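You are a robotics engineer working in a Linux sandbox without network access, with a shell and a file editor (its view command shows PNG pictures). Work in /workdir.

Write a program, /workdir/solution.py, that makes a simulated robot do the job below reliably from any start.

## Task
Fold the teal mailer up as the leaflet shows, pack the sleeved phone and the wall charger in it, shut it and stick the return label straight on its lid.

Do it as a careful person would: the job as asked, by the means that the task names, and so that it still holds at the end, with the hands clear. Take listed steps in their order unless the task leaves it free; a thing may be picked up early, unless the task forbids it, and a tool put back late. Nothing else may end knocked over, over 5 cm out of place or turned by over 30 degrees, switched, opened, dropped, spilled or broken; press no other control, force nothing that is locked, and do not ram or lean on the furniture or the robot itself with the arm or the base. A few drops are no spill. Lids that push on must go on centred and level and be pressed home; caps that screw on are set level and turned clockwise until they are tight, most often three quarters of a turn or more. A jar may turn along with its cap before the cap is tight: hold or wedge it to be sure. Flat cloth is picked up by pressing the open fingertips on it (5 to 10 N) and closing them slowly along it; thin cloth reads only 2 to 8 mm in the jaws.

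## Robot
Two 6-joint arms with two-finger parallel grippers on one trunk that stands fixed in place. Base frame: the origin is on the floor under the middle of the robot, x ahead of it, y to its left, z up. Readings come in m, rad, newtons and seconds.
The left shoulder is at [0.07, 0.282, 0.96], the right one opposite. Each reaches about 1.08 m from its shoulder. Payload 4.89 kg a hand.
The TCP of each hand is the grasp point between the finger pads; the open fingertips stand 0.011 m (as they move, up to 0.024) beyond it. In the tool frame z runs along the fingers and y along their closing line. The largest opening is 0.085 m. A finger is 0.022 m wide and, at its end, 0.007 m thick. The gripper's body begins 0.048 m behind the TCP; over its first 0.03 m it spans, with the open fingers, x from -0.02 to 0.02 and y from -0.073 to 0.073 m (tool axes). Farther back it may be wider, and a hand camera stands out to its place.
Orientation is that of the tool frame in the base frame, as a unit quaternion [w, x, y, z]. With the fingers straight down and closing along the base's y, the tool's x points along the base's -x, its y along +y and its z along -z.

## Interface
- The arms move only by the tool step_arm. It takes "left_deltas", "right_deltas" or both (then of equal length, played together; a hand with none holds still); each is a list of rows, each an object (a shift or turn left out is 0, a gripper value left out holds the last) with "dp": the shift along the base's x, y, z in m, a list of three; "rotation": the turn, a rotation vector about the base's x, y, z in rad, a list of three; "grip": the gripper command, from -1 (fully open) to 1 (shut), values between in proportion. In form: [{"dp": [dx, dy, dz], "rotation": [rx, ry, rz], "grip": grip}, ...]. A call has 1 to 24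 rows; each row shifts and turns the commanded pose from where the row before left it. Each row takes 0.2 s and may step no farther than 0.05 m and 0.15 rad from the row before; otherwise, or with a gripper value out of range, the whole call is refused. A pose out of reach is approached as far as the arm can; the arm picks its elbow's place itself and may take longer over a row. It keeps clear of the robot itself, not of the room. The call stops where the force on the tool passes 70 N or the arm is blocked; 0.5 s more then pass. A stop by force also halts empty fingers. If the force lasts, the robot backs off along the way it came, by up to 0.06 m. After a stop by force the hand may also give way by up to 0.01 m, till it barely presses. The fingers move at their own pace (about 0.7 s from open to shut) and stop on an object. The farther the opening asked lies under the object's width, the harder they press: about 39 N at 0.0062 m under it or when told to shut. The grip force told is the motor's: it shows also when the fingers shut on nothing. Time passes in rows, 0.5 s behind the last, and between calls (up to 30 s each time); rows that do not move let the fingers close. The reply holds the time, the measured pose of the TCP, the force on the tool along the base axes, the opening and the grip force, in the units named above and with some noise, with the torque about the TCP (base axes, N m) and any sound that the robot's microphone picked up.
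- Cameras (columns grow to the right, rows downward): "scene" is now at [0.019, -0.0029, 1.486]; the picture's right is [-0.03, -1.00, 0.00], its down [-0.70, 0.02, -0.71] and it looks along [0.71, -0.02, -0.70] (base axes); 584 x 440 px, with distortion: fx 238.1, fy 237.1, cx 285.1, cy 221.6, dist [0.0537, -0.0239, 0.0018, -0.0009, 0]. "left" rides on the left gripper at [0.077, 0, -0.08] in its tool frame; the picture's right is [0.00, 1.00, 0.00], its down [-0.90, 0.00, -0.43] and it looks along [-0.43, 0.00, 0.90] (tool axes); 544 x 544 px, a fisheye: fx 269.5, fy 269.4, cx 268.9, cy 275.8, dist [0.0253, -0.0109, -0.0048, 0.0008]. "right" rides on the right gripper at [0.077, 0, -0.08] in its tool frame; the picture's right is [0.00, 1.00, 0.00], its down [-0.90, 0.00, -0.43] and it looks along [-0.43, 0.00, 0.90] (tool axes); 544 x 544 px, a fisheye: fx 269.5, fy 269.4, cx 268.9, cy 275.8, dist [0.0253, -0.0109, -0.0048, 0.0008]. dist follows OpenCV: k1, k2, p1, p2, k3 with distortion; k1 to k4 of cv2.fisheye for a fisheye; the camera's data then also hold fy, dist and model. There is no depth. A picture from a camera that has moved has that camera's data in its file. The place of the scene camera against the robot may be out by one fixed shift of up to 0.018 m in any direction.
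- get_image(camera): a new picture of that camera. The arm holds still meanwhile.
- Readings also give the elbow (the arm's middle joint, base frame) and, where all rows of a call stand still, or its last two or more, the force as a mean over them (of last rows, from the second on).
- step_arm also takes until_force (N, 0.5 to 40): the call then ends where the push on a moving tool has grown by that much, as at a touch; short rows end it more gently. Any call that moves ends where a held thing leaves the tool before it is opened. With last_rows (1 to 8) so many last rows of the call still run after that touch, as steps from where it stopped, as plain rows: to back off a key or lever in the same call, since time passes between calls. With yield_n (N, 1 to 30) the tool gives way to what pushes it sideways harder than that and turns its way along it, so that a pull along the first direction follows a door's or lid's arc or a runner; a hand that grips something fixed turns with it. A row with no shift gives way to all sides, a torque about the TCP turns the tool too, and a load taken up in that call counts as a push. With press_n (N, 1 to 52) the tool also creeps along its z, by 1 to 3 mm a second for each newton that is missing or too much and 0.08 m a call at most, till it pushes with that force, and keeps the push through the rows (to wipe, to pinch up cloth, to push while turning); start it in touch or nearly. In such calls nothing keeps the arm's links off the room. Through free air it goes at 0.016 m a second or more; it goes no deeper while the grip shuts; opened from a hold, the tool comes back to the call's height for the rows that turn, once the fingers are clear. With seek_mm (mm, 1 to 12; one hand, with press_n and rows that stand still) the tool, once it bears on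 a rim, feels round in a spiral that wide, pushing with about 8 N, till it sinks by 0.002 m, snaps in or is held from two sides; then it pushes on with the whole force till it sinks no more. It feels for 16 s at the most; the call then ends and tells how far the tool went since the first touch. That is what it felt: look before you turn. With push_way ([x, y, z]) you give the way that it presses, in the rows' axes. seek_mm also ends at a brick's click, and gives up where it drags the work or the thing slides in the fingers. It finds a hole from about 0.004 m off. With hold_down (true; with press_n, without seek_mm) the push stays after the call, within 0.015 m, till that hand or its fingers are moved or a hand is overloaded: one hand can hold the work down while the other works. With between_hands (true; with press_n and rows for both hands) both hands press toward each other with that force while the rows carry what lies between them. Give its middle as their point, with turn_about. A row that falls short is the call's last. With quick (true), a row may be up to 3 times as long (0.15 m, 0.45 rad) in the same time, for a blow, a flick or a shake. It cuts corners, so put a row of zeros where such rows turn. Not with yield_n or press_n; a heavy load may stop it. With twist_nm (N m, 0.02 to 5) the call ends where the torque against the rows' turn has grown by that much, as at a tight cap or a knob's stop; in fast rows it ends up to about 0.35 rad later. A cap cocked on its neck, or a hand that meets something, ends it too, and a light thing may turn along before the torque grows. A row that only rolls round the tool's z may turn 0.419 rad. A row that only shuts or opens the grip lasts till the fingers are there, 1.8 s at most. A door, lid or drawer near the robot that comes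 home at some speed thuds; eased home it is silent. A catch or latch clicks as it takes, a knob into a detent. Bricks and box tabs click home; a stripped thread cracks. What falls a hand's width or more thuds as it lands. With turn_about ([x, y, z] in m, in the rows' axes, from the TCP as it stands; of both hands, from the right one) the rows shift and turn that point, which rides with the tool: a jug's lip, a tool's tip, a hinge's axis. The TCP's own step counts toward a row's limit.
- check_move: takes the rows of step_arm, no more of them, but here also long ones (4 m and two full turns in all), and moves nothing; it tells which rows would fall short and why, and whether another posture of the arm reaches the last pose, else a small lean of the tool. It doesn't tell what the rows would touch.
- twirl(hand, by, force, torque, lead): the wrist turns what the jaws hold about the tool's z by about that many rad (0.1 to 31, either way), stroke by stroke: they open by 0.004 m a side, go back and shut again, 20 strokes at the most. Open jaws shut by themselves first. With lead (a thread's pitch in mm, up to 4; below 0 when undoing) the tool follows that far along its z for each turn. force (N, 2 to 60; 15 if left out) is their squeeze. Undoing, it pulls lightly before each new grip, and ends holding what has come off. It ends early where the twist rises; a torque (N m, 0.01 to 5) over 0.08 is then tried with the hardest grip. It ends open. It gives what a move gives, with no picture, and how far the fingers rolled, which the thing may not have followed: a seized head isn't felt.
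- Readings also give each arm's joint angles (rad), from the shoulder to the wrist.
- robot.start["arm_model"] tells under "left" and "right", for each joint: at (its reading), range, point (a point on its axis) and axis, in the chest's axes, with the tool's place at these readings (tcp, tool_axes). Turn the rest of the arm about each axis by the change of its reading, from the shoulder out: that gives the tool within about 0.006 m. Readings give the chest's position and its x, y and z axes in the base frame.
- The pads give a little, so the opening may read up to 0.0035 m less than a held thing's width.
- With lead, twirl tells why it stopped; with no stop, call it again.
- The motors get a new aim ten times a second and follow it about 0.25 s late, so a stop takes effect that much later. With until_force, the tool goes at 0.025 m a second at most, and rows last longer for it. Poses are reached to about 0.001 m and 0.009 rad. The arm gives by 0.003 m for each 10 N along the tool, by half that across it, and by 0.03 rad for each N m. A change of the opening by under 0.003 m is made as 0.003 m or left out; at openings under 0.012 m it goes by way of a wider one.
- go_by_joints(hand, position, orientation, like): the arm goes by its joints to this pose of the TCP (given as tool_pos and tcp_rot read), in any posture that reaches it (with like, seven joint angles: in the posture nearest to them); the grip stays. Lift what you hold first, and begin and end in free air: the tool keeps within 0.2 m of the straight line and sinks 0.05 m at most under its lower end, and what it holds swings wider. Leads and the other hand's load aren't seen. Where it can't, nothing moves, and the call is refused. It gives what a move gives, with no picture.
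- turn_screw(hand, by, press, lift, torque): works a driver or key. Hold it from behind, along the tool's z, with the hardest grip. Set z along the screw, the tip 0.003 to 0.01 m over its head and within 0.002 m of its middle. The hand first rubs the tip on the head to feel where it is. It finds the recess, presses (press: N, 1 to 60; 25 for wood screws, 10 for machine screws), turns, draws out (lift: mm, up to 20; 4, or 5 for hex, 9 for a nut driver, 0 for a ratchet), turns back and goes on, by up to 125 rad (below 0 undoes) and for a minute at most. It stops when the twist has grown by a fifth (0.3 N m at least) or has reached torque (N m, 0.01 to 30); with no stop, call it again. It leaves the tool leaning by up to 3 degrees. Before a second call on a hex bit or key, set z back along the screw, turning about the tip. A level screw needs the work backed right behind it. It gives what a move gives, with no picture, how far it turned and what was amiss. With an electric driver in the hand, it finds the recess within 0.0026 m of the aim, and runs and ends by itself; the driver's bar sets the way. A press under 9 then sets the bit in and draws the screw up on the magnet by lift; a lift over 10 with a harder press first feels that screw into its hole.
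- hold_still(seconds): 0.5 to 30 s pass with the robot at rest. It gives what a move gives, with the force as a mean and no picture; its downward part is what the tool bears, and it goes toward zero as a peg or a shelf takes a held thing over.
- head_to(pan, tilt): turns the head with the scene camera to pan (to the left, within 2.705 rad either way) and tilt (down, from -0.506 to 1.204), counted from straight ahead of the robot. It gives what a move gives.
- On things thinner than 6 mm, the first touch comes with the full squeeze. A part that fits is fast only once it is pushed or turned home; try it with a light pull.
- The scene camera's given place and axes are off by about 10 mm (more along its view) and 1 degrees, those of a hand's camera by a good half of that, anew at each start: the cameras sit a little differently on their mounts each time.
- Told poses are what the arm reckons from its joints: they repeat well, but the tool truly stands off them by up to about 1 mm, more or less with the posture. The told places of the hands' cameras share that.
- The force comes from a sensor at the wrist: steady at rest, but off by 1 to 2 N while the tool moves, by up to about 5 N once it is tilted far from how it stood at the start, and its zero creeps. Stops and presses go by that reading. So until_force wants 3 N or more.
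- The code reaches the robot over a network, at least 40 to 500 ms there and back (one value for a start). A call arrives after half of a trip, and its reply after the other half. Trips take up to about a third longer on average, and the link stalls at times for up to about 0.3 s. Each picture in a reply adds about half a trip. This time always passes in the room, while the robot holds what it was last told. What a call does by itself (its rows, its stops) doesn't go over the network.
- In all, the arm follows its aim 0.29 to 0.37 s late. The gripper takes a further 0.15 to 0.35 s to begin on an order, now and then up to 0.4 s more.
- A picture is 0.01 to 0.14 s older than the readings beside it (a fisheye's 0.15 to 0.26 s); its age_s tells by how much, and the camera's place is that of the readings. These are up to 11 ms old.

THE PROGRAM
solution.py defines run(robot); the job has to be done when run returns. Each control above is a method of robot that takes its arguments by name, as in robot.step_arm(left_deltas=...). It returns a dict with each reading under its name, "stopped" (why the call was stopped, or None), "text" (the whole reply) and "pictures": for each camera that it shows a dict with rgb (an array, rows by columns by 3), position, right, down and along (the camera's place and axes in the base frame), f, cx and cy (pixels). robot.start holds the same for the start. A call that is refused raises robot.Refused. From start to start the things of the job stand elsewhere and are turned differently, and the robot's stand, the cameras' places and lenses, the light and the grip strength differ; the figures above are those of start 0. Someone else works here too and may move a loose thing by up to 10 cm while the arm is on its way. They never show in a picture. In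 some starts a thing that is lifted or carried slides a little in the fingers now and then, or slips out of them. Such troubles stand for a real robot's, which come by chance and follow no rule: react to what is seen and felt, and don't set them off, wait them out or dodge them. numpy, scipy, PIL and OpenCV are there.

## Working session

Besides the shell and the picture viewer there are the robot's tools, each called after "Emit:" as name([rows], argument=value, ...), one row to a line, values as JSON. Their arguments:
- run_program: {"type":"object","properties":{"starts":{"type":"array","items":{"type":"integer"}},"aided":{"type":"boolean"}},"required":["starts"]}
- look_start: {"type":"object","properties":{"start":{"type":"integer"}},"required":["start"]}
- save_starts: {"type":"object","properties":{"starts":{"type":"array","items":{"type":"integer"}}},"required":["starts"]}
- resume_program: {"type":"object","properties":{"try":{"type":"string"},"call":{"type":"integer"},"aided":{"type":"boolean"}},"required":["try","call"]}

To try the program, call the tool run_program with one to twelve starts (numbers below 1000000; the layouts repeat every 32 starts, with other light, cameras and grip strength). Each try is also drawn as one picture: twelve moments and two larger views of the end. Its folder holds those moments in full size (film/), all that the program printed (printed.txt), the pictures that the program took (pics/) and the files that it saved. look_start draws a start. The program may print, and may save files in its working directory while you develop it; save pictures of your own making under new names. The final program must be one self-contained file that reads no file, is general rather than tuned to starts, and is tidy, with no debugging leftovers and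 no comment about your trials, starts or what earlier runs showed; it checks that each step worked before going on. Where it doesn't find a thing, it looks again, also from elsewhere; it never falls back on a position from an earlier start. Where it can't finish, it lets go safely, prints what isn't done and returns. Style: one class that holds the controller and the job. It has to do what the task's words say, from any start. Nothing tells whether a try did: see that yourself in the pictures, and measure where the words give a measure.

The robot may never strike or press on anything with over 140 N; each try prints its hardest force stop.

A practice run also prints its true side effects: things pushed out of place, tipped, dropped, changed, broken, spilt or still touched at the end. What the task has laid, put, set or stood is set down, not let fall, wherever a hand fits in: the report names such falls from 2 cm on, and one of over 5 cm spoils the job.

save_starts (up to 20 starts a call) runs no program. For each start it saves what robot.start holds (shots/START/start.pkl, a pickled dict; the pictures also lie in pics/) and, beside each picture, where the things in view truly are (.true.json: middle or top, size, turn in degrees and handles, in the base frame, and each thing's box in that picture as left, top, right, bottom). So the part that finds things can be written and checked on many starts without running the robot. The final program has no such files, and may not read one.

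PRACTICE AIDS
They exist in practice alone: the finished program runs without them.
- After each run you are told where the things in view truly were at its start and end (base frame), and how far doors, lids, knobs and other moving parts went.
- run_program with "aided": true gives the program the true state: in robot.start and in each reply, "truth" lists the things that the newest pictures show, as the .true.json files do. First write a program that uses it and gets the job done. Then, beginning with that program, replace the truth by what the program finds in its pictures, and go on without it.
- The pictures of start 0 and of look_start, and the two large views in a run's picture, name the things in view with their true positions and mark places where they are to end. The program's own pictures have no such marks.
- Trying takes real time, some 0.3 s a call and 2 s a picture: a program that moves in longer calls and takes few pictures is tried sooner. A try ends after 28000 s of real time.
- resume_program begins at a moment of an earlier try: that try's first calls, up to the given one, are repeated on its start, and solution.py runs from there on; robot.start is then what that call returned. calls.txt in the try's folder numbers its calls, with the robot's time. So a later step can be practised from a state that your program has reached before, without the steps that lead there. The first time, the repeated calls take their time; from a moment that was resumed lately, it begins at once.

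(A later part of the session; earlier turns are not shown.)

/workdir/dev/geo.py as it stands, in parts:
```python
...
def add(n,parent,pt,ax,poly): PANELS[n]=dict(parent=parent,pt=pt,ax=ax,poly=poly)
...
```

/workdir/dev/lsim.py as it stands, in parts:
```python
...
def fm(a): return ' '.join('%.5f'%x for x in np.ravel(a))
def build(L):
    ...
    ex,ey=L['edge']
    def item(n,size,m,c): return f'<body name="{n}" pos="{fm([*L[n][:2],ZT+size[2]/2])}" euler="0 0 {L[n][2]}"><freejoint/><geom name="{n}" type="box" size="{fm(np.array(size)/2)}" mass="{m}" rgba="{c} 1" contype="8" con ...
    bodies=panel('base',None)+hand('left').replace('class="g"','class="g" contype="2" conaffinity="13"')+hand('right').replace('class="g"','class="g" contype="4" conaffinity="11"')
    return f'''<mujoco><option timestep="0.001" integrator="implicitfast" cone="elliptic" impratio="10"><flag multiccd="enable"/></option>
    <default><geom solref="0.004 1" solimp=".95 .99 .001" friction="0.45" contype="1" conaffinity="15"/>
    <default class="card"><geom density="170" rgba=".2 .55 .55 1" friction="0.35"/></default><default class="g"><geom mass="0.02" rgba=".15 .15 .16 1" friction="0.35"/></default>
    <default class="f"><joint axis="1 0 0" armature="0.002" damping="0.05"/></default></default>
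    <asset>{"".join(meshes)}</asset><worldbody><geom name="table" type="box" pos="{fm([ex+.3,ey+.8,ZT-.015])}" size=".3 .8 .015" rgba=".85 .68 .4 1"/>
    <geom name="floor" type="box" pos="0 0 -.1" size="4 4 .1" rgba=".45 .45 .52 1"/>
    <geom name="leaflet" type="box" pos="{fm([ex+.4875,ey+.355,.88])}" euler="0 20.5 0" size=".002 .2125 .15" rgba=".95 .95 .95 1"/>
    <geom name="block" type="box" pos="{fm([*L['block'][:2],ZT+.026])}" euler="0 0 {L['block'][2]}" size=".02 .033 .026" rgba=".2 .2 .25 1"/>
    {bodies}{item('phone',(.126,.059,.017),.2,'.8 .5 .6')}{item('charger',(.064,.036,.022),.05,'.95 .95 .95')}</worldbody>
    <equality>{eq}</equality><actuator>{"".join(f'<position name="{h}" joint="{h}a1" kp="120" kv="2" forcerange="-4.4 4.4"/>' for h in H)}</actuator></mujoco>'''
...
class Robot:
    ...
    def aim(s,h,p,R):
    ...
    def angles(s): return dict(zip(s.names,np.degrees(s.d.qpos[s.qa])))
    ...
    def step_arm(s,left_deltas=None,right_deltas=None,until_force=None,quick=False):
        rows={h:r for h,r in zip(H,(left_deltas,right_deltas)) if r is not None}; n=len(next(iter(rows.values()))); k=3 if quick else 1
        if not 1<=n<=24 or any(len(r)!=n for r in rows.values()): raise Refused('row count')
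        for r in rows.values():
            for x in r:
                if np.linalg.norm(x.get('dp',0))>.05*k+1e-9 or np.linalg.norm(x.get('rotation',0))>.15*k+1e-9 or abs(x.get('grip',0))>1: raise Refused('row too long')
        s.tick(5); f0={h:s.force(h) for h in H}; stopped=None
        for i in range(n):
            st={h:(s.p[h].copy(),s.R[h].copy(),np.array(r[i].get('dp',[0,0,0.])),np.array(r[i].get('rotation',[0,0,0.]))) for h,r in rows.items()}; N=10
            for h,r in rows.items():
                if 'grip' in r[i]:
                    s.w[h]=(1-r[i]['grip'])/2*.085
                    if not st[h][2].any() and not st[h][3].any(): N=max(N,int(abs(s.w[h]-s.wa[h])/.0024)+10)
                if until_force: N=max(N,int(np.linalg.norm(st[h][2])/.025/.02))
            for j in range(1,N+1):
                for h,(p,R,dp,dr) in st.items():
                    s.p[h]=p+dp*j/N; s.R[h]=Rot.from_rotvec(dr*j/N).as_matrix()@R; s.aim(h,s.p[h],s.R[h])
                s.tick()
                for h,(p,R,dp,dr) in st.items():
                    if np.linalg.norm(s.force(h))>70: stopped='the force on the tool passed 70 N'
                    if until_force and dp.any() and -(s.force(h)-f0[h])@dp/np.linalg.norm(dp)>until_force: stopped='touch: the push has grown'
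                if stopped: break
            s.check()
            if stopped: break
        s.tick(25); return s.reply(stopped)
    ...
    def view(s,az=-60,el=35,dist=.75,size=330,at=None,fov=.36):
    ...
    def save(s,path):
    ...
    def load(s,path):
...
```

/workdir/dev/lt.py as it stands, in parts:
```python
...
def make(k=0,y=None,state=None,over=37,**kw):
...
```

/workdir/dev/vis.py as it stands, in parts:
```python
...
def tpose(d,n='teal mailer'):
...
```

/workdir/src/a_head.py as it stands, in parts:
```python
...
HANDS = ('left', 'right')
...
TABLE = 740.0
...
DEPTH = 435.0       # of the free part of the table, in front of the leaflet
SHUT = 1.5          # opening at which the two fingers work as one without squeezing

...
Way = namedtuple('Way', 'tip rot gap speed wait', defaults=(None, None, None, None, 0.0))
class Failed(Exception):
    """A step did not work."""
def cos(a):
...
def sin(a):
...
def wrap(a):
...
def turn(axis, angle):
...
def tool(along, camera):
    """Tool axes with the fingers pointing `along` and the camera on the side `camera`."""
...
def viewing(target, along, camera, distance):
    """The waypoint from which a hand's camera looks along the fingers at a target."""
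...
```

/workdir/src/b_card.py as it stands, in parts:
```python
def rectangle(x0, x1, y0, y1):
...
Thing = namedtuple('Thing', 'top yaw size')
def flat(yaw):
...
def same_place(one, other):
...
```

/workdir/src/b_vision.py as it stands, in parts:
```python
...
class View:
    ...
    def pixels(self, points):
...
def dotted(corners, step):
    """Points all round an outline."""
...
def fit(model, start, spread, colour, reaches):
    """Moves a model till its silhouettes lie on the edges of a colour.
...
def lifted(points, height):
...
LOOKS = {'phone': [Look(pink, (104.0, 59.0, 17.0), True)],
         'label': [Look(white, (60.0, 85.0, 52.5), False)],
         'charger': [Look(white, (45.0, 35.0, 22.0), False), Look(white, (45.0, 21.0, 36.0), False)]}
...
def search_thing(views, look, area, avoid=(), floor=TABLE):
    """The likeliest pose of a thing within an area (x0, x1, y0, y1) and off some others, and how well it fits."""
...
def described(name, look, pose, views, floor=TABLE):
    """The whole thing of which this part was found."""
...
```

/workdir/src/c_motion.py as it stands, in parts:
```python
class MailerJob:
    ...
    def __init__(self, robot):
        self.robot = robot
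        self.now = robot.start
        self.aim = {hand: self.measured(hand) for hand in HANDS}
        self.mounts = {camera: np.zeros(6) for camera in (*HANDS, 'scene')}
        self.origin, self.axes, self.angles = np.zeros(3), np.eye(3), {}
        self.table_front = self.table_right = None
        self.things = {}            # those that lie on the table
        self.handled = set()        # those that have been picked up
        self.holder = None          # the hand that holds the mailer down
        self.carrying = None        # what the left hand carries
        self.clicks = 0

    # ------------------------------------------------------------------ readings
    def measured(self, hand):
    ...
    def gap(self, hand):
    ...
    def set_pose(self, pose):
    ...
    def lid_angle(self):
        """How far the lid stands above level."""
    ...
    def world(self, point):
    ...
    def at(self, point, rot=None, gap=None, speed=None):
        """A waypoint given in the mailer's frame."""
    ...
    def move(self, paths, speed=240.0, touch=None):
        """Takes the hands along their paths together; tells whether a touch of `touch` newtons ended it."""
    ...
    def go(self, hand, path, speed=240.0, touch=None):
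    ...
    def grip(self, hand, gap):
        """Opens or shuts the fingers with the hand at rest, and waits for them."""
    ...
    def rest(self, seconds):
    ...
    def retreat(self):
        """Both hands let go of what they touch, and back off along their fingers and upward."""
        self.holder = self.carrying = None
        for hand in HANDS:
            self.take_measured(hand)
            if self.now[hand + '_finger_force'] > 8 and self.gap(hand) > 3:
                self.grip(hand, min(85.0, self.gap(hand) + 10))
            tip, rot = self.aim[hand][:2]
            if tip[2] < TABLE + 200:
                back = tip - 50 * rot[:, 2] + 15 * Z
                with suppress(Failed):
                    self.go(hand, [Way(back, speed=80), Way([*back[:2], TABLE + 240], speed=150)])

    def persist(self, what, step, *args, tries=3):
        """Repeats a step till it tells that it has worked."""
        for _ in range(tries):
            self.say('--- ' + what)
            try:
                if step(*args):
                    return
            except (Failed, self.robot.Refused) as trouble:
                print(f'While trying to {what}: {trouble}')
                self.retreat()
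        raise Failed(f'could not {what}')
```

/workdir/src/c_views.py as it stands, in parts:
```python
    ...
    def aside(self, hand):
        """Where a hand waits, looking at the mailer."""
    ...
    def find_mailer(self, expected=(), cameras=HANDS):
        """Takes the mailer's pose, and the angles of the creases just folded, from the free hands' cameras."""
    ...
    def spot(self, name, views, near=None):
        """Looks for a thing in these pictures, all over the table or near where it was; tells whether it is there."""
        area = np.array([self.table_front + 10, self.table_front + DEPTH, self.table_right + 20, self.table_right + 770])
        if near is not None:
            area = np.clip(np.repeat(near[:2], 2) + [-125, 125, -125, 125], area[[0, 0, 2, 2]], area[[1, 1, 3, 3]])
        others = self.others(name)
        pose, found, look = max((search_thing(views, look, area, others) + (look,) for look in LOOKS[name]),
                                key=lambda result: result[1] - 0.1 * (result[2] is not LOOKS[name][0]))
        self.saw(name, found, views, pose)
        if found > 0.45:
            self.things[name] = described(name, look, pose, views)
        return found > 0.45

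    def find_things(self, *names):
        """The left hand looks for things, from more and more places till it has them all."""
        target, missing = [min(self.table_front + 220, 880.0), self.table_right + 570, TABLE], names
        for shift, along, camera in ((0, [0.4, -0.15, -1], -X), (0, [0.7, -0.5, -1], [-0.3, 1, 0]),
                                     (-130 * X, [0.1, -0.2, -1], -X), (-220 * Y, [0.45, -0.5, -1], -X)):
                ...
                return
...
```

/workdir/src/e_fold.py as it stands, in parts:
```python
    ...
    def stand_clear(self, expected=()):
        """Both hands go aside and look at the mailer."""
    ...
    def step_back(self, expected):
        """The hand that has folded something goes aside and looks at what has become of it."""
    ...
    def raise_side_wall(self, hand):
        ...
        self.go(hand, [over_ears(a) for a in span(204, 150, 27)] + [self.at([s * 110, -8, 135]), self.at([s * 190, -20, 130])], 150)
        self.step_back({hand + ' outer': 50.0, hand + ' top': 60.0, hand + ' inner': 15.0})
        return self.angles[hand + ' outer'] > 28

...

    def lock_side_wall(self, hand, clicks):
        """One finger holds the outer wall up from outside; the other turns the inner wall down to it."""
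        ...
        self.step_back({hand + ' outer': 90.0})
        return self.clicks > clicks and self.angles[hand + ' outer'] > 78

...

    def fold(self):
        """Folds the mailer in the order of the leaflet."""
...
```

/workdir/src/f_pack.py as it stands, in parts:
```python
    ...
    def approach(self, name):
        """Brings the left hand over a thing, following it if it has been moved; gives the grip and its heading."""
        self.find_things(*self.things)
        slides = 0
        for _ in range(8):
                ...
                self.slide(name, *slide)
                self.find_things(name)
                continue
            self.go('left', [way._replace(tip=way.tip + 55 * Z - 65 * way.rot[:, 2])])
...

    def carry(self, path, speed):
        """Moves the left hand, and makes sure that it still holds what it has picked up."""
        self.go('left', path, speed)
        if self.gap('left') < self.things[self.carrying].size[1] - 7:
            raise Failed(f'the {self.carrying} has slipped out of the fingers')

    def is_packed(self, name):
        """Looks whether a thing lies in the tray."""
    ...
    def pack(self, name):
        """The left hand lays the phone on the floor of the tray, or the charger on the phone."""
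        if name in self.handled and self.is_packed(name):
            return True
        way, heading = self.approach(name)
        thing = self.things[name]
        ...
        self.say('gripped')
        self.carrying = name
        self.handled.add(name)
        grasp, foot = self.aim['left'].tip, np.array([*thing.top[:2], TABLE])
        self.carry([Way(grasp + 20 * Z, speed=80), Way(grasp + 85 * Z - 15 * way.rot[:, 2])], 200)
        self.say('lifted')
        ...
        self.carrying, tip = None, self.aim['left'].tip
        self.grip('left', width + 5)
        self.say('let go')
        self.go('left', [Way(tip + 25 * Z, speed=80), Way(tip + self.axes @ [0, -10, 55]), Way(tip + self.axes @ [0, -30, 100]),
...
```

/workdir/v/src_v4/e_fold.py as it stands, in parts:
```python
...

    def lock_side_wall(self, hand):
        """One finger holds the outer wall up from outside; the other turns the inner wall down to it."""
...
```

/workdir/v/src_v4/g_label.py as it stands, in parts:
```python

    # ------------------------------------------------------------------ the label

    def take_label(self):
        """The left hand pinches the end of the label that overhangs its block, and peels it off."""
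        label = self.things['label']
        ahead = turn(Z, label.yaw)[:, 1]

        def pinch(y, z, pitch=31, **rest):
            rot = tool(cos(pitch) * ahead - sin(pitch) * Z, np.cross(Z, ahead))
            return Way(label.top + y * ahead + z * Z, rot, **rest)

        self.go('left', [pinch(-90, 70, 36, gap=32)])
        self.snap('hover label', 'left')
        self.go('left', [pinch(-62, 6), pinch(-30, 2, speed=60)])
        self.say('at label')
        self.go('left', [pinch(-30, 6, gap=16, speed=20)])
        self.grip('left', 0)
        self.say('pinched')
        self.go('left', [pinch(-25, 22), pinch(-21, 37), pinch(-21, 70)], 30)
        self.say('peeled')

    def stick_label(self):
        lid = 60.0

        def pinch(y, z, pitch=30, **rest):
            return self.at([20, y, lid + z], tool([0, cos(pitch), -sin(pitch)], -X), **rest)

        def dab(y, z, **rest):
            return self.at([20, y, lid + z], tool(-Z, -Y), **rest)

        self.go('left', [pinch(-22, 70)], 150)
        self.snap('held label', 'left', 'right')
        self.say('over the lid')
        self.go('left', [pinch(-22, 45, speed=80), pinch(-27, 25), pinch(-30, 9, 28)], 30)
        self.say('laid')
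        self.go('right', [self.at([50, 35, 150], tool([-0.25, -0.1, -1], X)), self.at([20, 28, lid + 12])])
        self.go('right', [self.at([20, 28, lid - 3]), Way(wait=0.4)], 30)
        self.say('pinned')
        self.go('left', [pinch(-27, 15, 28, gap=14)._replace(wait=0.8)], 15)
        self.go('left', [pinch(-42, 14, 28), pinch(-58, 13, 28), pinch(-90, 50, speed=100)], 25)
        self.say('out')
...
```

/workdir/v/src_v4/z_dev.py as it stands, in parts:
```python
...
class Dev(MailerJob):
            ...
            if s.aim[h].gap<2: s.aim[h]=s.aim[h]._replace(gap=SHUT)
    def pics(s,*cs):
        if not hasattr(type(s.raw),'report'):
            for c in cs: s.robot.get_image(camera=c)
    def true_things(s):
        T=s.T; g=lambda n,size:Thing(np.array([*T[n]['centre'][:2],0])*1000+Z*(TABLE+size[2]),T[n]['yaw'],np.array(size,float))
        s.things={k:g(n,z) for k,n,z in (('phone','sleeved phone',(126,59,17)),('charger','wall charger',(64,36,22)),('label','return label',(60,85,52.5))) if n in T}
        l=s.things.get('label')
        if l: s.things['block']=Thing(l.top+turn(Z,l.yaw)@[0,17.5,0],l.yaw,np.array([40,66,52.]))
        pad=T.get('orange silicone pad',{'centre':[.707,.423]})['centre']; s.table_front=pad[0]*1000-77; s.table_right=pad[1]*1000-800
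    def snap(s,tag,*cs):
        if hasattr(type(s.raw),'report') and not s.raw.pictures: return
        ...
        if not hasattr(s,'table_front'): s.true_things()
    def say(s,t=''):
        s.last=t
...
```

View /workdir/v/a.png

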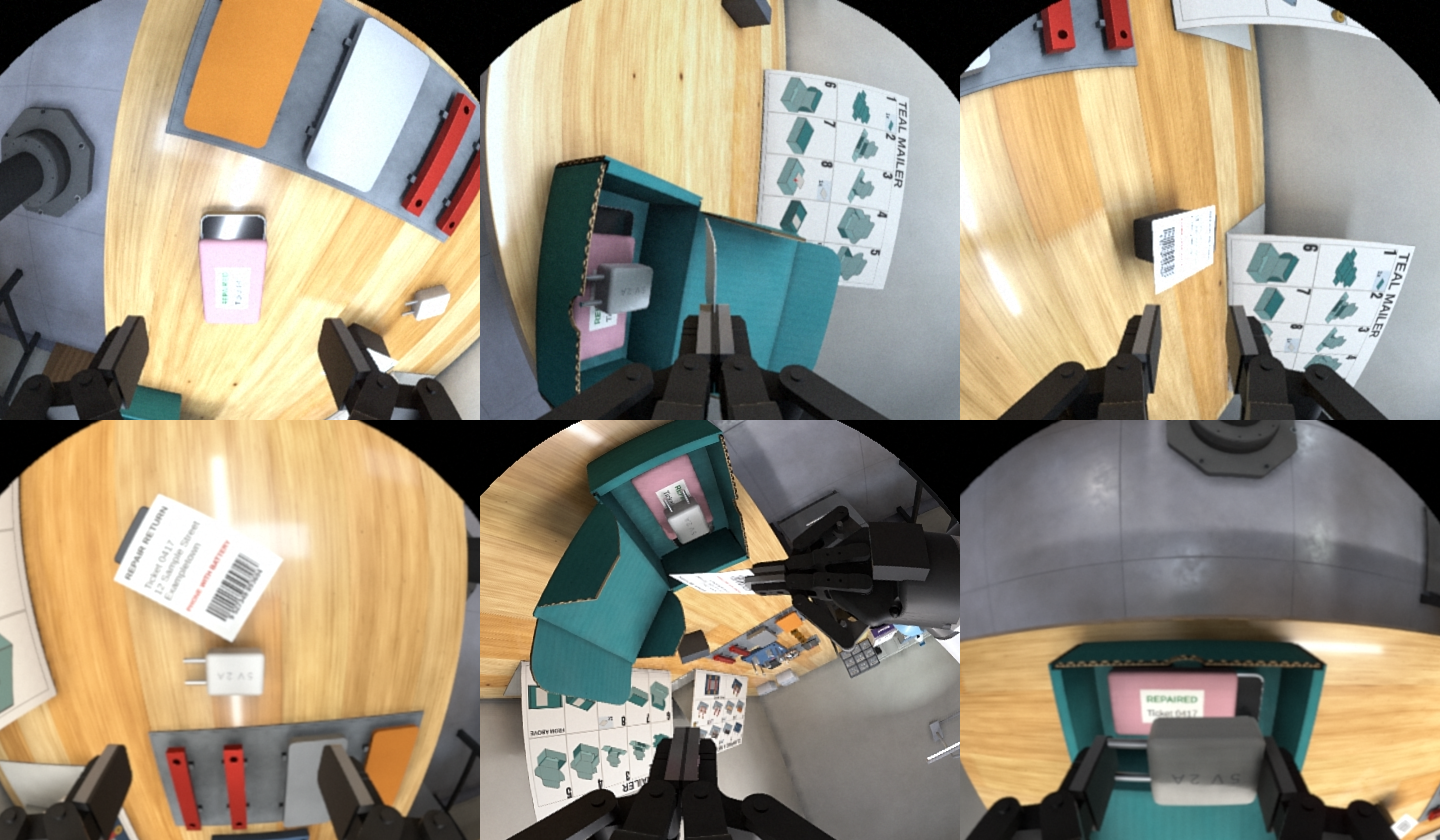

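```bash
cd /workdir; python3 - <<'E'
p='src/f_pack.py'; s=open(p).read()
s=s.replace('''        if name in self.handled and self.is_packed(name):
            return True
        way, heading''','''        if not self.find_things(name):
            return name in self.let_go or self.is_packed(name)
        self.find_things(*self.things)
        way, heading''')
s=s.replace('''        if not self.find_things(name):
            return name in self.let_go or self.is_packed(name)
        self.find_things(*self.things)
''','''        if name in self.find_things(*self.things, needed=name):
            if name not in self.let_go:
                return self.is_packed(name)
            del self.things[name]
            return True
''')
s=s.replace("        self.find_things(*self.things)\n        slides = 0","        slides = 0")
s=s.replace('''        self.carrying = name
        self.handled.add(name)
        grasp, foot = self.aim['left'].tip, np.array([*thing.top[:2], TABLE])
''','''        self.carrying = name, self.aim['left']
        grasp, foot = self.aim['left'].tip, np.array([*thing.top[:2], TABLE])
''')
s=s.replace('''        if self.gap('left') < self.things[self.carrying].size[1] - 7:
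            raise Failed(f'the {self.carrying} has slipped out of the fingers')
''','''        if not self.still_held():
            raise Failed(f'the {self.carrying[0]} has slipped out of the fingers')
''')
s=s.replace('''    def carry(self''','''    def still_held(self):
        return self.carrying is not None and self.gap('left') > self.things[self.carrying[0]].size[1] - 7

    def put_back(self):
        """Sets the carried thing down where it was taken from."""
        taken, tip = self.carrying[1], self.aim['left'].tip
        self.go('left', [Way([*tip[:2], max(tip[2], TABLE + 115)]), Way(taken.tip + 100 * Z, taken.rot), Way(taken.tip + 20 * Z)], 150)
        self.go('left', [Way(taken.tip)], touch=4)

    def carry(self''')
s=s.replace('''        self.grip('left', width + 5)
''','''        if self.gap('left') > width - 7:
            self.let_go.add(name)
        self.grip('left', width + 5)
''')
s=s.replace("                self.find_things(name)\n                continue","                self.refind(name)\n                continue").replace("                self.find_things(name)\n                if not same","                self.refind(name)\n                if not same")
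open(p,'w').write(s)

p='src/c_motion.py'; s=open(p).read()
s=s.replace("        self.handled = set()        # those that have been picked up\n","        self.let_go = set()         # those that have been let go in the tray\n")
s=s.replace("# what the left hand carries","# what the left hand carries, and where it took it")
s=s.replace('''        self.holder = self.carrying = None
        for hand in HANDS:
''','''        with suppress(Failed):
            if self.still_held():
                self.put_back()
        self.holder = self.carrying = None
        for hand in HANDS:
''')
a=s.index('    def persist(')
s=s[:a].rstrip()+'\n'
open(p,'w').write(s)

p='src/c_views.py'; s=open(p).read()
a=s.index('    def find_things(')
s=s[:a]+'''    def find_things(self, *names, needed=None):
        """The left hand looks for things, from more and more places till it has those needed; gives the rest."""
        target, missing = [min(self.table_front + 220, 880.0), self.table_right + 570, TABLE], names
        for shift, along, camera in ((0, [0.4, -0.15, -1], -X), (0, [0.7, -0.5, -1], [-0.3, 1, 0]),
                                     (-130 * X, [0.1, -0.2, -1], -X), (-220 * Y, [0.45, -0.5, -1], -X)):
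            self.go('left', [viewing(np.add(target, shift), along, camera, 390)])
            views = self.look('left')
            missing = [name for name in missing
                       if not (name in self.things and self.spot(name, views, self.things[name].top) or self.spot(name, views))]
            if not missing or needed and needed not in missing:
                break
        return missing

    def refind(self, name):
        if self.find_things(name):
            raise Failed(f'the {name} is not in sight')
'''
s=s.replace('''        if found > 0.45:
            self.things[name] = described(name, look, pose, views)
        return found > 0.45
''','''        sure = found > (0.45 if look.solid else 0.6)
        if sure:
            self.things[name] = described(name, look, pose, views)
        return sure
''')
open(p,'w').write(s)

p='src/e_fold.py'; s=open(p).read()
s=s[:s.index('    def fold(self)')].rstrip()+'\n'
s=s.replace("def lock_side_wall(self, hand, clicks):","def lock_side_wall(self, hand):").replace("self.clicks > clicks","self.clicks > 0")
s=s.replace('''        self.step_back({hand + ' outer': 50.0''','''        self.clicks = 0
        self.step_back({hand + ' outer': 50.0''')
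open(p,'w').write(s)

p='src/b_vision.py'; s=open(p).read()
s+='''

def fit_held_label(views, tip, axes):
    """How the label lies in fingers that point along the y of `axes` and down: its shift, its turn and the fit."""
    outline = dotted(rectangle(-30, 30, -42.5, 42.5), 4.0)

    def model(values):
        points = lifted(outline @ flat(values[2]).T + [values[0], 31.5 + values[1]], values[3])
        return [(view, [view.pixels(tip + points @ (axes @ turn(X, -values[4])).T)]) for view in views]

    values, found = fit(model, [0, 0, 0, 0, 35], [6, 6, 6, 0.7, 3], white, (12, 8, 5, 3, 2))
    return values[:3], found
'''
open(p,'w').write(s)

open('src/g_label.py','w').write('''
    # ------------------------------------------------------------------ the label

    def take_label(self):
        """The left hand pinches the end of the label that overhangs its block, and peels it off."""
        def pinch(y, z, pitch=31, **rest):
            ahead = turn(Z, self.things['label'].yaw)[:, 1]
            rot = tool(cos(pitch) * ahead - sin(pitch) * Z, np.cross(Z, ahead))
            return Way(self.things['label'].top + y * ahead + z * Z, rot, **rest)

        self.refind('label')
        for _ in range(4):
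            label = self.things['label']
            self.go('left', [pinch(-85, 62, 36, gap=32)])
            if not self.spot('label', self.look('left'), label.top):
                self.refind('label')
            elif same_place(label, self.things['label']):
                break
        self.things['label'] = self.things['label']._replace(top=(label.top + self.things['label'].top) / 2)
        self.go('left', [pinch(-85, 62, 36, gap=32), pinch(-62, 6), pinch(-30, 2, speed=60)])
        self.say('at label')
        self.go('left', [pinch(-30, 6, gap=16, speed=20)])
        self.grip('left', 0)
        self.say('pinched')
        self.go('left', [pinch(-25, 22), pinch(-21, 37), pinch(-21, 70)], 30)
        self.say('peeled')

    def lay_label(self):
        """The left hand lays the label on the lid, and lets go of it once the right one has pinned its far end."""
        shift = np.zeros(3)

        def pinch(y, z, pitch=30, **rest):
            about = turn(Z, -shift[2])
            return self.at(LABEL + about @ [-shift[0], y - shift[1], z], about @ tool([0, cos(pitch), -sin(pitch)], -X), **rest)

        self.take_label()
        self.move({'left': [pinch(-22, 70, speed=150)],
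                   'right': [self.at(*viewing(LABEL + 50 * Z, [-0.6, -0.1, -0.8], X, 240)[:3])]})
        tip, axes = self.measured('left').tip, self.axes
        views = self.find_mailer(cameras=['right'])
        seen, found = fit_held_label(views, self.measured('left').tip, axes)
        self.saw('held label', found, views, seen)
        if found < 0.3:
            return False
        shift = (seen - np.clip(seen, -1.5, 1.5)) * (found > 0.5)
        self.go('left', [pinch(-22, 45, speed=80), pinch(-27, 25), pinch(-30, 9, 28)], 30)
        self.say('laid')
        self.go('right', [self.at(LABEL + [30, 35, 90], tool([-0.25, -0.1, -1], X)), self.at(LABEL + [0, 28, 12])])
        self.go('right', [self.at(LABEL + [0, 28, -3]), Way(wait=0.4)], 30)
        self.say('pinned')
        self.go('left', [pinch(-27, 15, 28, gap=14)._replace(wait=0.8)], 15)
        self.go('left', [pinch(-42, 14, 28), pinch(-58, 13, 28), pinch(-90, 50, speed=100)], 25)
        self.say('out')
        self.move({'left': [self.aside('left')], 'right': [self.at(LABEL + [0, 28, 25], speed=60)]})
        return True

    def press_label(self):
        """The right hand presses the label on all over, and both hands look whether it sits straight."""
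        def dab(y, z, **rest):
            return self.at(LABEL + [0, y, z], tool(-Z, -Y), 30.0, **rest)

        self.go('right', [dab(28, 25)])
        for y in (28, 0, -28):
            self.go('right', [dab(y, 15), dab(y, 4), dab(y, -6 + y / 20, speed=25), Way(wait=0.8)], 80)
            self.say('dab')
            self.go('right', [dab(y, 15)], 80)
        self.go('right', [dab(-28, 80)])
        views = self.stand_clear()
        x, y, z = self.world(LABEL)
        look = LOOKS['label'][0]
        pose, found = search_thing(views, look, (x - 30, x + 31, y - 30, y + 31), floor=z + 2 - look.size[2])
        self.saw('label', found, views, pose)
        return found > 0.5 and abs(sin(pose[2] - self.pose()[2])) < sin(10) and self.lid_angle() < 7

    # ------------------------------------------------------------------ the job

    def persist(self, what, step, *args):
        """Repeats a step till it tells that it has worked, four times at the most."""
        for _ in range(4):
            self.say('--- ' + what)
            try:
                if step(*args):
                    return True
            except (Failed, self.robot.Refused) as trouble:
                print(f'While trying to {what}: {trouble}')
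                self.retreat()
        return False

    def steps(self):
        return [('find the blank', self.survey),
                ('find the phone, the label and the charger', lambda: not self.find_things(*LOOKS)),
                ('fold the back wall up', self.fold_back_wall),
                ('fold the front wall up', self.fold_front_wall),
                ('fold the left ears in', self.fold_ears, 'left'),
                ('fold the right ears in', self.fold_ears, 'right'),
                ('raise the right wall', self.raise_side_wall, 'right'),
                ('stand the walls upright', self.stand_walls_up),
                ('lock the right wall', self.lock_side_wall, 'right'),
                ('raise the left wall', self.raise_side_wall, 'left'),
                ('lock the left wall', self.lock_side_wall, 'left'),
                ('fold the left wing', self.fold_wing, 'left', 112),
                ('fold the tuck flap', self.fold_flap),
                ('fold the right wing', self.fold_wing, 'right', 145),
                ('draw the mailer onto the table', self.draw_in),
                ('pack the phone', self.pack, 'phone'),
                ('pack the charger', self.pack, 'charger'),
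                ('lower the lid', self.lower_lid),
                ('shut the lid', self.shut_lid),
                ('lay the label on the lid', self.lay_label),
                ('press the label on straight', self.press_label)]

    def run(self):
        steps = self.steps()
        while steps and self.persist(*steps[0]):
            del steps[0]
        if steps:
            self.retreat()
            print('Not done:', '; '.join(step[0] for step in steps))
        else:
            print('The mailer is folded, packed, shut and labelled.')
''')
p='src/g_label.py'; s=open(p).read()
s=s.replace("        tip, axes = self.measured('left').tip, self.axes\n","        axes = self.axes\n")
open(p,'w').write(s)
p='src/a_head.py'; s=open(p).read()
s=s.replace("SHUT = 1.5 ","LABEL = np.array([20.0, 0.0, 60.0])     # where the leaflet has the label's middle\nSHUT = 1.5 ")
open(p,'w').write(s)

p='src/z_dev.py'; s=open(p).read()
a=s.index('    def pics(s'); b=s.index('    def true_things'); s=s[:a]+s[b:]
a=s.index('    def snap(s'); b=s.index('    def say(s')
s=s[:a]+'''    def tpose(s,n='teal mailer'):
        t=s.T[n]; return np.array([t['centre'][0]*1000,t['centre'][1]*1000,t['yaw']])
    def true_frame(s): s.set_pose(s.tpose())
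    def true_angles(s):
        N={'front':'front wall','back':'back wall','lid':'lid','flap':'tuck flap'}
        for h in HANDS:
            for a,b in(('front ear','front ear'),('back ear','back ear'),('outer','outer wall'),('top','wall top'),('inner','inner wall'),('wing','lid wing')): N[h+' '+a]=h+' '+b
        return {k:float(s.T['teal mailer '+v]['now']) for k,v in N.items() if 'teal mailer '+v in s.T}
    def saw(s,tag,found,views,pose=None,angles={}):
        o='      saw %s q%.2f [%s]'%(tag,found,''.join(v.camera[0] for v in views))
        if 'teal mailer' in s.T:
            tp=s.tpose(); ta=s.true_angles()
            if tag in('survey','mailer'):
                p=s.pose() if pose is None else pose; o+=' err %s %.1f '%((p-tp)[:2]@flat(tp[2]),wrap(p[2]-tp[2]))+' '.join('%s %.0f(%.0f)'%(k,v,ta.get(k,0)) for k,v in angles.items())
            if tag=='survey' and 'orange silicone pad' in s.T: pad=s.T['orange silicone pad']['centre']; o+=' front %.1f right %.1f'%(s.table_front-pad[0]*1000+77,s.table_right-pad[1]*1000+800)
            TN={'phone':('sleeved phone',-11),'charger':('wall charger',-9),'label':('return label',0)}
            if tag in TN and TN[tag][0] in s.T:
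                t=s.tpose(TN[tag][0]); t[:2]+=flat(t[2])@[TN[tag][1],0]; o+=' err %s %.1f'%((pose-t)[:2]@flat(t[2]),(pose[2]-t[2]+90)%180-90)
            if tag=='held label': o+=' %s'%pose
        else: o+=' %s %s'%(pose,' '.join('%s %.0f'%kv for kv in angles.items()))
        if views is not getattr(s,'lastviews',None) and not hasattr(type(s.raw),'report'):
            import pickle,copy
            s.lastviews=views; s.shots=getattr(s,'shots',0)+1; o+=' shot%d'%s.shots
            P=[dict({k:v for k,v in w.picture.items() if k!='rgb'},camera=w.camera,png=cv2.imencode('.png',w.picture['rgb'])[1]) for w in views]
            pickle.dump(dict(tag=tag,views=P,truth=copy.deepcopy(s.T),state=s.state(),now={k:v for k,v in s.now.items() if k not in('pictures','truth')}),open('shot%02d.pkl'%s.shots,'wb'))
        print(o)
    def state(s):
        pl=lambda x:tuple(x)
        return dict(mounts=dict(s.mounts),pose=s.pose(),angles=dict(s.angles),front=s.table_front,right=s.table_right,things={k:pl(t) for k,t in s.things.items()},holder=s.holder,aim={h:pl(w) for h,w in s.aim.items()},n=s.robot.n,let_go=set(s.let_go))
    def restore(s,d):
        s.mounts=d['mounts']; s.set_pose(d['pose']); s.angles=d['angles']; s.table_front=d['front']; s.table_right=d['right']; s.holder=d['holder']; s.let_go=d['let_go']
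        s.things={k:Thing(*t) for k,t in d['things'].items()}; s.aim={h:Way(*w) for h,w in d['aim'].items()}
    def persist(s,what,*a):
        import pickle
        s.states=getattr(s,'states',{}); s.states[what]=s.state()
        if hasattr(type(s.raw),'report'): s.raw.save('/workdir/v/p_%s.pkl'%what.replace(' ','_')); pickle.dump(s.states,open('/workdir/v/states.pkl','wb'))
        else: pickle.dump(s.states,open('states.pkl','wb'))
        return super().persist(what,*a)
    def run_from(s,first,last=None):
        steps=s.steps(); names=[x[0] for x in steps]; s.steps=lambda:steps[names.index(first):names.index(last)+1 if last else None]; s.run()
'''+s[b:]
s=s.replace("        if l: s.things['block']=Thing(l.top+turn(Z,l.yaw)@[0,17.5,0],l.yaw,np.array([40,66,52.]))\n","")
s=s.replace("        l=s.things.get('label')\n","        c=s.things['charger']; s.things['charger']=c._replace(top=c.top-9*turn(Z,c.yaw)[:,0])\n").replace("(64,36,22)","(83,36,22)").replace("(60,85,52.5)","(60,101,52.5)")
open(p,'w').write(s)

p='dev/lsim.py'; s=open(p).read()
s=s.replace("""    {bodies}{item('phone',(.126,.059,.017),.2,'.8 .5 .6')}{item('charger',(.064,.036,.022),.05,'.95 .95 .95')}</worldbody>""",
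"""    <geom name="label" type="box" pos="{fm([*L['label'][:2],ZT+.0523])}" euler="0 0 {L['label'][2]}" size=".03 .0425 .0002" rgba=".92 .92 .92 1" contype="0" conaffinity="0"/>
    {bodies}{item('phone',(.126,.059,.0166),.2,'.1 .1 .1','<geom type="box" pos="-.011 0 0" size=".0522 .0297 .0085" rgba=".85 .58 .7 1" mass="0" contype="0" conaffinity="0"/>')}{item('charger',(.045,.036,.022),.05,'.92 .92 .92','',-.009)}</worldbody>""")
s=s.replace("def item(n,size,m,c): return","def item(n,size,m,c,more='',dx=0): return").replace("""<geom name="{n}" type="box" size="{fm(np.array(size)/2)}" mass="{m}" rgba="{c} 1" contype="8" conaffinity="15"/></body>""","""<geom name="{n}" type="box" pos="{dx} 0 0" size="{fm(np.array(size)/2)}" mass="{m}" rgba="{c} 1" contype="8" conaffinity="15"/>{more}</body>""")
s=s.replace("stopped='touch: the push has grown'","stopped='the force on the tool changed by as much as was asked'")
open(p,'w').write(s)
E
cat > dev/t6.py <<'E'
from lt import *
import pickle
k=int(sys.argv[1]); first=sys.argv[2] if len(sys.argv)>2 else None; last=sys.argv[3] if len(sys.argv)>3 else None
r,j,ns=make(k,camerr=1,state=first and 'p_'+first.replace(' ','_')); r.pictures=True
if first:
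    j.states=pickle.load(open('/workdir/v/states.pkl','rb')); j.restore(j.states[first]); j.run_from(first,last)
else: j.run()
E
cat dev/flt.py; sed -n '65,79p' dev/lsim.py | cut -c1-220; cd dev; time python3 t6.py 20 > ../v/l.txt 2>&1; grep -E "saw|---|While|Not done|Error|File|line " ../v/l.txt | cut -c1-170 | head -90
```

```text
import sys,re
ok=re.compile(r'\.(pad|fol)-(base|F|B|Lid|Tuck|[lr](FE|BE|O|T|I|W)|phone|charger):')
last=''
for l in open(sys.argv[1]):
    if re.match(r' *[\d.]+ #',l): last=l.split(':')[0].strip(); full=l; continue
    if l.startswith('        '):
        body,_,bad=l.strip().partition('!!')
        c=[x for x in body.split() if not ok.search(x) and int(x.split(':')[1])>=2]
        if c or bad: print(last,'|',' '.join(c),bad)
    elif l.startswith(('Trace','  File','Failed','sol','Key','Val','Ind','Type','Name','Attr')) or '70 N' in l: print(l.rstrip()[:150])
print('END',full[:60].strip())
    Refused=Refused
    def __init__(s,k=0,setf=1.0,box=None,camerr=0,seed=0):
        T=layout(k); pad=T.get('orange silicone pad',{'centre':[0.707,0.423]})['centre']
        g=lambda n:[*T[n]['centre'][:2],T[n]['yaw']]
        lb=g('return label'); a=np.radians(lb[2]); blk=[lb[0]-np.sin(a)*.0175,lb[1]+np.cos(a)*.0175,lb[2]]
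        s.L=dict(edge=(pad[0]-.077,pad[1]-.8),box=box or g('teal mailer'),phone=g('sleeved phone'),charger=g('wall charger'),block=blk,label=lb)
        s.m=m=mujoco.MjModel.from_xml_string(build(s.L)); s.d=mujoco.MjData(m); s.setf=setf
        s.st=pickle.load(open(f'/workdir/shots/{k}/start.pkl','rb'))
        s.names=[n for n in PANELS if n!='base']; s.jid=np.array([m.joint('j'+n).id for n in s.names]); s.qa=m.jnt_qposadr[s.jid]
        s.len=np.array([CLEN.get(n,CLEN.get(n[1:])) for n in s.names])/169; s.tm=np.zeros(len(s.names)); s.c=s.tm+.54; s.t0=s.tm*0
        s.p={};s.R={};s.w={};s.wa={};s.worst={};s.touch={};s.film=[];s.film_dt=None;s.next_film=0;s.latched={}
        for h in H:
            q=s.st[h+'_tcp_rot']; s.p[h]=np.array(s.st[h+'_tool_pos']); s.R[h]=Rot.from_quat([*q[1:],q[0]]).as_matrix(); s.w[h]=s.wa[h]=.085
            s.aim(h,s.p[h],s.R[h]); a=m.joint(h+'s0').qposadr[0]; s.d.qpos[a:a+7]=m.qpos_spring[a:a+7]
        rng=np.random.default_rng(seed); s.cerr={h:(rng.normal(size=3)*.003*camerr,rng.normal(size=3)*.005*camerr) for h in H+('scene',)}
  0.1 #0 --- find the blank:  box(0 0 y0 t0) l(-509 -186 294)F(0 0 0)w85 r(94 -228 257)F(0 0 0)w85
      saw survey q0.95 [lrlrlr] err [-0.  -0.1] 0.1  front 3.9 right 5.0
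 16.1 #14 --- find the phone, the label and the charger:  box(0 0 y-0 t0) l(-162 11 289)F(0 0 0)w2 r(177 26 290)F(0 0 0)w2
      saw phone q0.92 [l] err [ 0.2 -0.6] 0.2
      saw label q1.00 [l] err [0.3 0.2] 0.1
      saw charger q0.75 [l] err [-13.   -1.6] 2.7
 20.0 #17 --- fold the back wall up:  box(0 0 y-0 t0) l(-350 30 291)F(0 0 0)w2 r(177 26 290)F(0 0 0)w2
      saw mailer q0.96 [lr] err [-0.1  0.1] 0.1 
      saw mailer q0.95 [lr] err [-0.1  0.1] 0.1 
      saw mailer q0.96 [lr] err [-0.   0.2] 0.1 
      saw mailer q0.77 [r] err [-0.   0.3] 0.4 back 95(95)
 82.8 #51 --- fold the front wall up: B=95 Lid=1 lBE=-8 rBE=-8 rW=3 box(0 -0 y-0 t0) l(-177 22 4)F(-0 0 26)w1 r(107 -32 266)F(0 0 0)w2
      saw mailer q0.75 [lr] err [-0.2 -0.2] 0.1 
      saw mailer q0.74 [l] err [-0.1 -1.1] 0.1 front 137(100)
105.8 #63 --- fold the left ears in: F=100 lFE=-6 lI=0 rFE=-6 box(0 2 y0 t0) l(-105 -45 266)F(0 0 0)w2 r(17 25 6)F(0 0 23)w1
      saw mailer q0.88 [l] err [ 0.1 -1.4] -0.1 front 132(82) back 85(86) left front ear 90(99) left back ear 86(93)
127.9 #71 --- fold the right ears in: lFE=99 box(1 3 y-1 t0) l(-105 -48 266)F(0 0 0)w2 r(15 24 6)F(0 0 23)w1
      saw mailer q0.84 [lr] err [-0.3 -1. ] 0.0 
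      saw mailer q0.90 [r] err [-0.4 -1.1] 0.1 front 76(85) back 85(86) right front ear 90(97) right back ear 86(93)
156.9 #84 --- raise the right wall: F=85 rFE=97 box(1 2 y-0 t0) l(-17 8 6)F(-0 -0 23)w1 r(105 -45 266)F(0 0 0)w2
      saw mailer q0.93 [r] err [-0.1 -1.2] -0.0 right outer 43(43) right top 32(40) right inner 17(4)
176.0 #91 --- stand the walls upright: rFE=96 rO=43 rT=40 rI=4 box(0 1 y-0 t0) l(-17 8 6)F(-0 -0 23)w1 r(105 -45 266)F(0 0 0)w2
      saw mailer q0.91 [r] err [-0.5 -0.1] 0.2 front 89(89) back 91(92)
189.1 #97 --- lock the right wall: rO=42 box(0 1 y-0 t0) l(-17 7 6)F(-0 -0 23)w1 r(105 -46 266)F(0 0 0)w2
      saw mailer q0.89 [r] err [-0.6 -0.1] 0.3 right outer 89(89)
208.7 #107 --- raise the left wall:  box(0 0 y-0 t0) l(-17 7 6)F(-0 0 23)w1 r(106 -45 266)F(0 0 0)w2
      saw mailer q0.86 [lr] err [-0.1 -0.6] 0.0 
      saw mailer q0.88 [lr] err [-0.2 -0.6] 0.0 
      saw mailer q0.85 [lr] err [-0.3 -0.6] 0.1 
      saw mailer q0.88 [l] err [ 0. -1.] -0.3 left outer 39(39) left top 36(32) left inner 12(12)
243.7 #129 --- lock the left wall: lO=39 lT=32 lI=12 box(-0 2 y0 t0) l(-105 -46 266)F(0 0 0)w2 r(17 8 6)F(0 -0 23)w1
      saw mailer q0.87 [l] err [ 0.6 -0.8] -0.5 left outer 90(89)
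263.3 #139 --- fold the left wing:  box(-0 1 y0 t0) l(-106 -46 266)F(0 0 0)w2 r(17 8 6)F(0 -0 22)w1
      saw mailer q0.89 [l] err [ 1.  -0.9] -0.4 lid -3(-4) left wing 98(102)
279.4 #146 --- fold the tuck flap: Lid=-4 lW=102 box(-0 1 y0 t0) l(-106 -46 266)F(0 0 0)w2 r(16 7 6)F(0 0 23)w1
      saw mailer q0.84 [lr] err [ 0.4 -1.1] -0.1 lid -4(-4)
      saw mailer q0.07 [r] err [16.9 23.9] 24.0 lid 21(4) flap 42(13)
      saw mailer q0.48 [r] err [-20.7   2.1] -1.8 lid -21(4) flap 28(13)
      saw mailer q0.50 [r] err [-17.5   7.8] -1.6 lid -17(4) flap 24(13)
While trying to fold the tuck flap: the mailer is not where or as it should be
302.1 #159 --- fold the tuck flap:  box(-29 -19 y-24 t0) l(-35 -8 228)F(0 0 0)w2 r(105 -45 266)F(0 0 0)w2
      saw mailer q0.08 [lr] err [13.2 27.3] 24.4 lid 17(3)
      saw mailer q0.69 [lr] err [-0.2 -0.6] 0.1 lid 3(3)
      saw mailer q0.07 [r] err [18.5 24.7] 26.9 lid 22(4) flap 42(13)
      saw mailer q0.41 [r] err [-19.9  -4.1] -1.0 lid -22(4) flap 25(13)
      saw mailer q0.12 [r] err [-21.7  -0. ] -6.7 lid -25(4) flap 12(13)
While trying to fold the tuck flap: the mailer is not where or as it should be
323.6 #172 --- fold the tuck flap:  box(-66 -228 y74 t89) l(-35 -8 228)F(0 0 0)w2 r(105 -45 266)F(0 0 0)w2
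      saw mailer q0.00 [lr] err [242.3  36.9] -74.7 lid 45(-0)
      saw mailer q0.00 [lr] err [ 241.8 -173.8] -136.7 lid -9(-0)
      saw mailer q0.00 [lr] err [ 241.4 -350.6] 173.3 lid -3(-0)
While trying to fold the tuck flap: the mailer is not where or as it should be
325.9 #176 --- fold the tuck flap: Lid=0 Tuck=10 rW=3 box(-28 -243 y75 t121) l(-105 -45 266)F(0 0 0)w2 r(105 -45 266)F(0 0 0)w2
      saw mailer q0.00 [lr] err [242.3  36.9] -74.7 lid 45(-0)
      saw mailer q0.00 [lr] err [ 241.8 -173.8] -136.7 lid -15(-0)
      saw mailer q0.00 [lr] err [ 241.4 -350.6] 173.3 lid -3(-0)
While trying to fold the tuck flap: the mailer is not where or as it should be
Not done: fold the tuck flap; fold the right wing; draw the mailer onto the table; pack the phone; pack the charger; lower the lid; shut the lid; lay the label on the lid
real	0m52.428s
user	0m52.206s
sys	0m0.404s
```

```bash
cd /workdir; grep -n -A14 "^279.4" v/l.txt | cut -c1-230 | head -24; python3 dev/flt.py v/l.txt | head -20
```

```text
123:279.4 #146 --- fold the tuck flap: Lid=-4 lW=102 box(-0 1 y0 t0) l(-106 -46 266)F(0 0 0)w2 r(16 7 6)F(0 0 23)w1
124-        r.pad-base:14 l.pad-lW:2
125-      saw mailer q0.84 [lr] err [ 0.4 -1.1] -0.1 lid -4(-4)
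126-290.2 #153 forked: F=87 Lid=-1 lW=80 box(-26 -18 y-24 t0) l(-18 7 5)F(-1 -1 23)w1 r(38 63 180)F(0 0 0)w6
127-        r.pad-base:14 l.pad-base:16
128-293.4 #154 flap over: Lid=0 Tuck=42 box(-25 -18 y-24 t0) l(-17 8 5)F(-1 -1 23)w1 r(37 125 117)F(-1 -2 7)w6
129-        l.pad-base:15 r.body-Tuck:4 r.wrist-Tuck:15
130-      saw mailer q0.07 [r] err [16.9 23.9] 24.0 lid 21(4) flap 42(13)
131-      saw mailer q0.48 [r] err [-20.7   2.1] -1.8 lid -21(4) flap 28(13)
132-      saw mailer q0.50 [r] err [-17.5   7.8] -1.6 lid -17(4) flap 24(13)
133-While trying to fold the tuck flap: the mailer is not where or as it should be
134-302.1 #159 resync left [ 2.5 -3.  12.1]: Lid=3 Tuck=13 box(-29 -19 y-24 t0) l(-35 -8 228)F(0 0 0)w2 r(105 -45 266)F(0 0 0)w2
135-        l.pad-base:15 r.body-Tuck:1 r.wrist-Tuck:6 l.drv-lW:1
136-302.1 #159 --- fold the tuck flap:  box(-29 -19 y-24 t0) l(-35 -8 228)F(0 0 0)w2 r(105 -45 266)F(0 0 0)w2
137-        
66.7 #45 on wall | r.link-rW:4 
115.0 #65 over | l.body-lW:6 
123.0 #67 over | l.link-lFE:3 
293.4 #154 flap over | r.body-Tuck:4 r.wrist-Tuck:15 
302.1 #159 resync left [ 2.5 -3.  12.1] | r.wrist-Tuck:6 
311.5 #166 forked | l.outer-lW:4 
314.7 #167 flap over | r.wrist-Tuck:6 
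323.6 #172 resync left [ 1.1 -3.5 11.9] | r.wrist-Tuck:6 
END 325.9 #176 --- fold the tuck flap: Lid=0 Tuck=10 rW=3 box(-2
```

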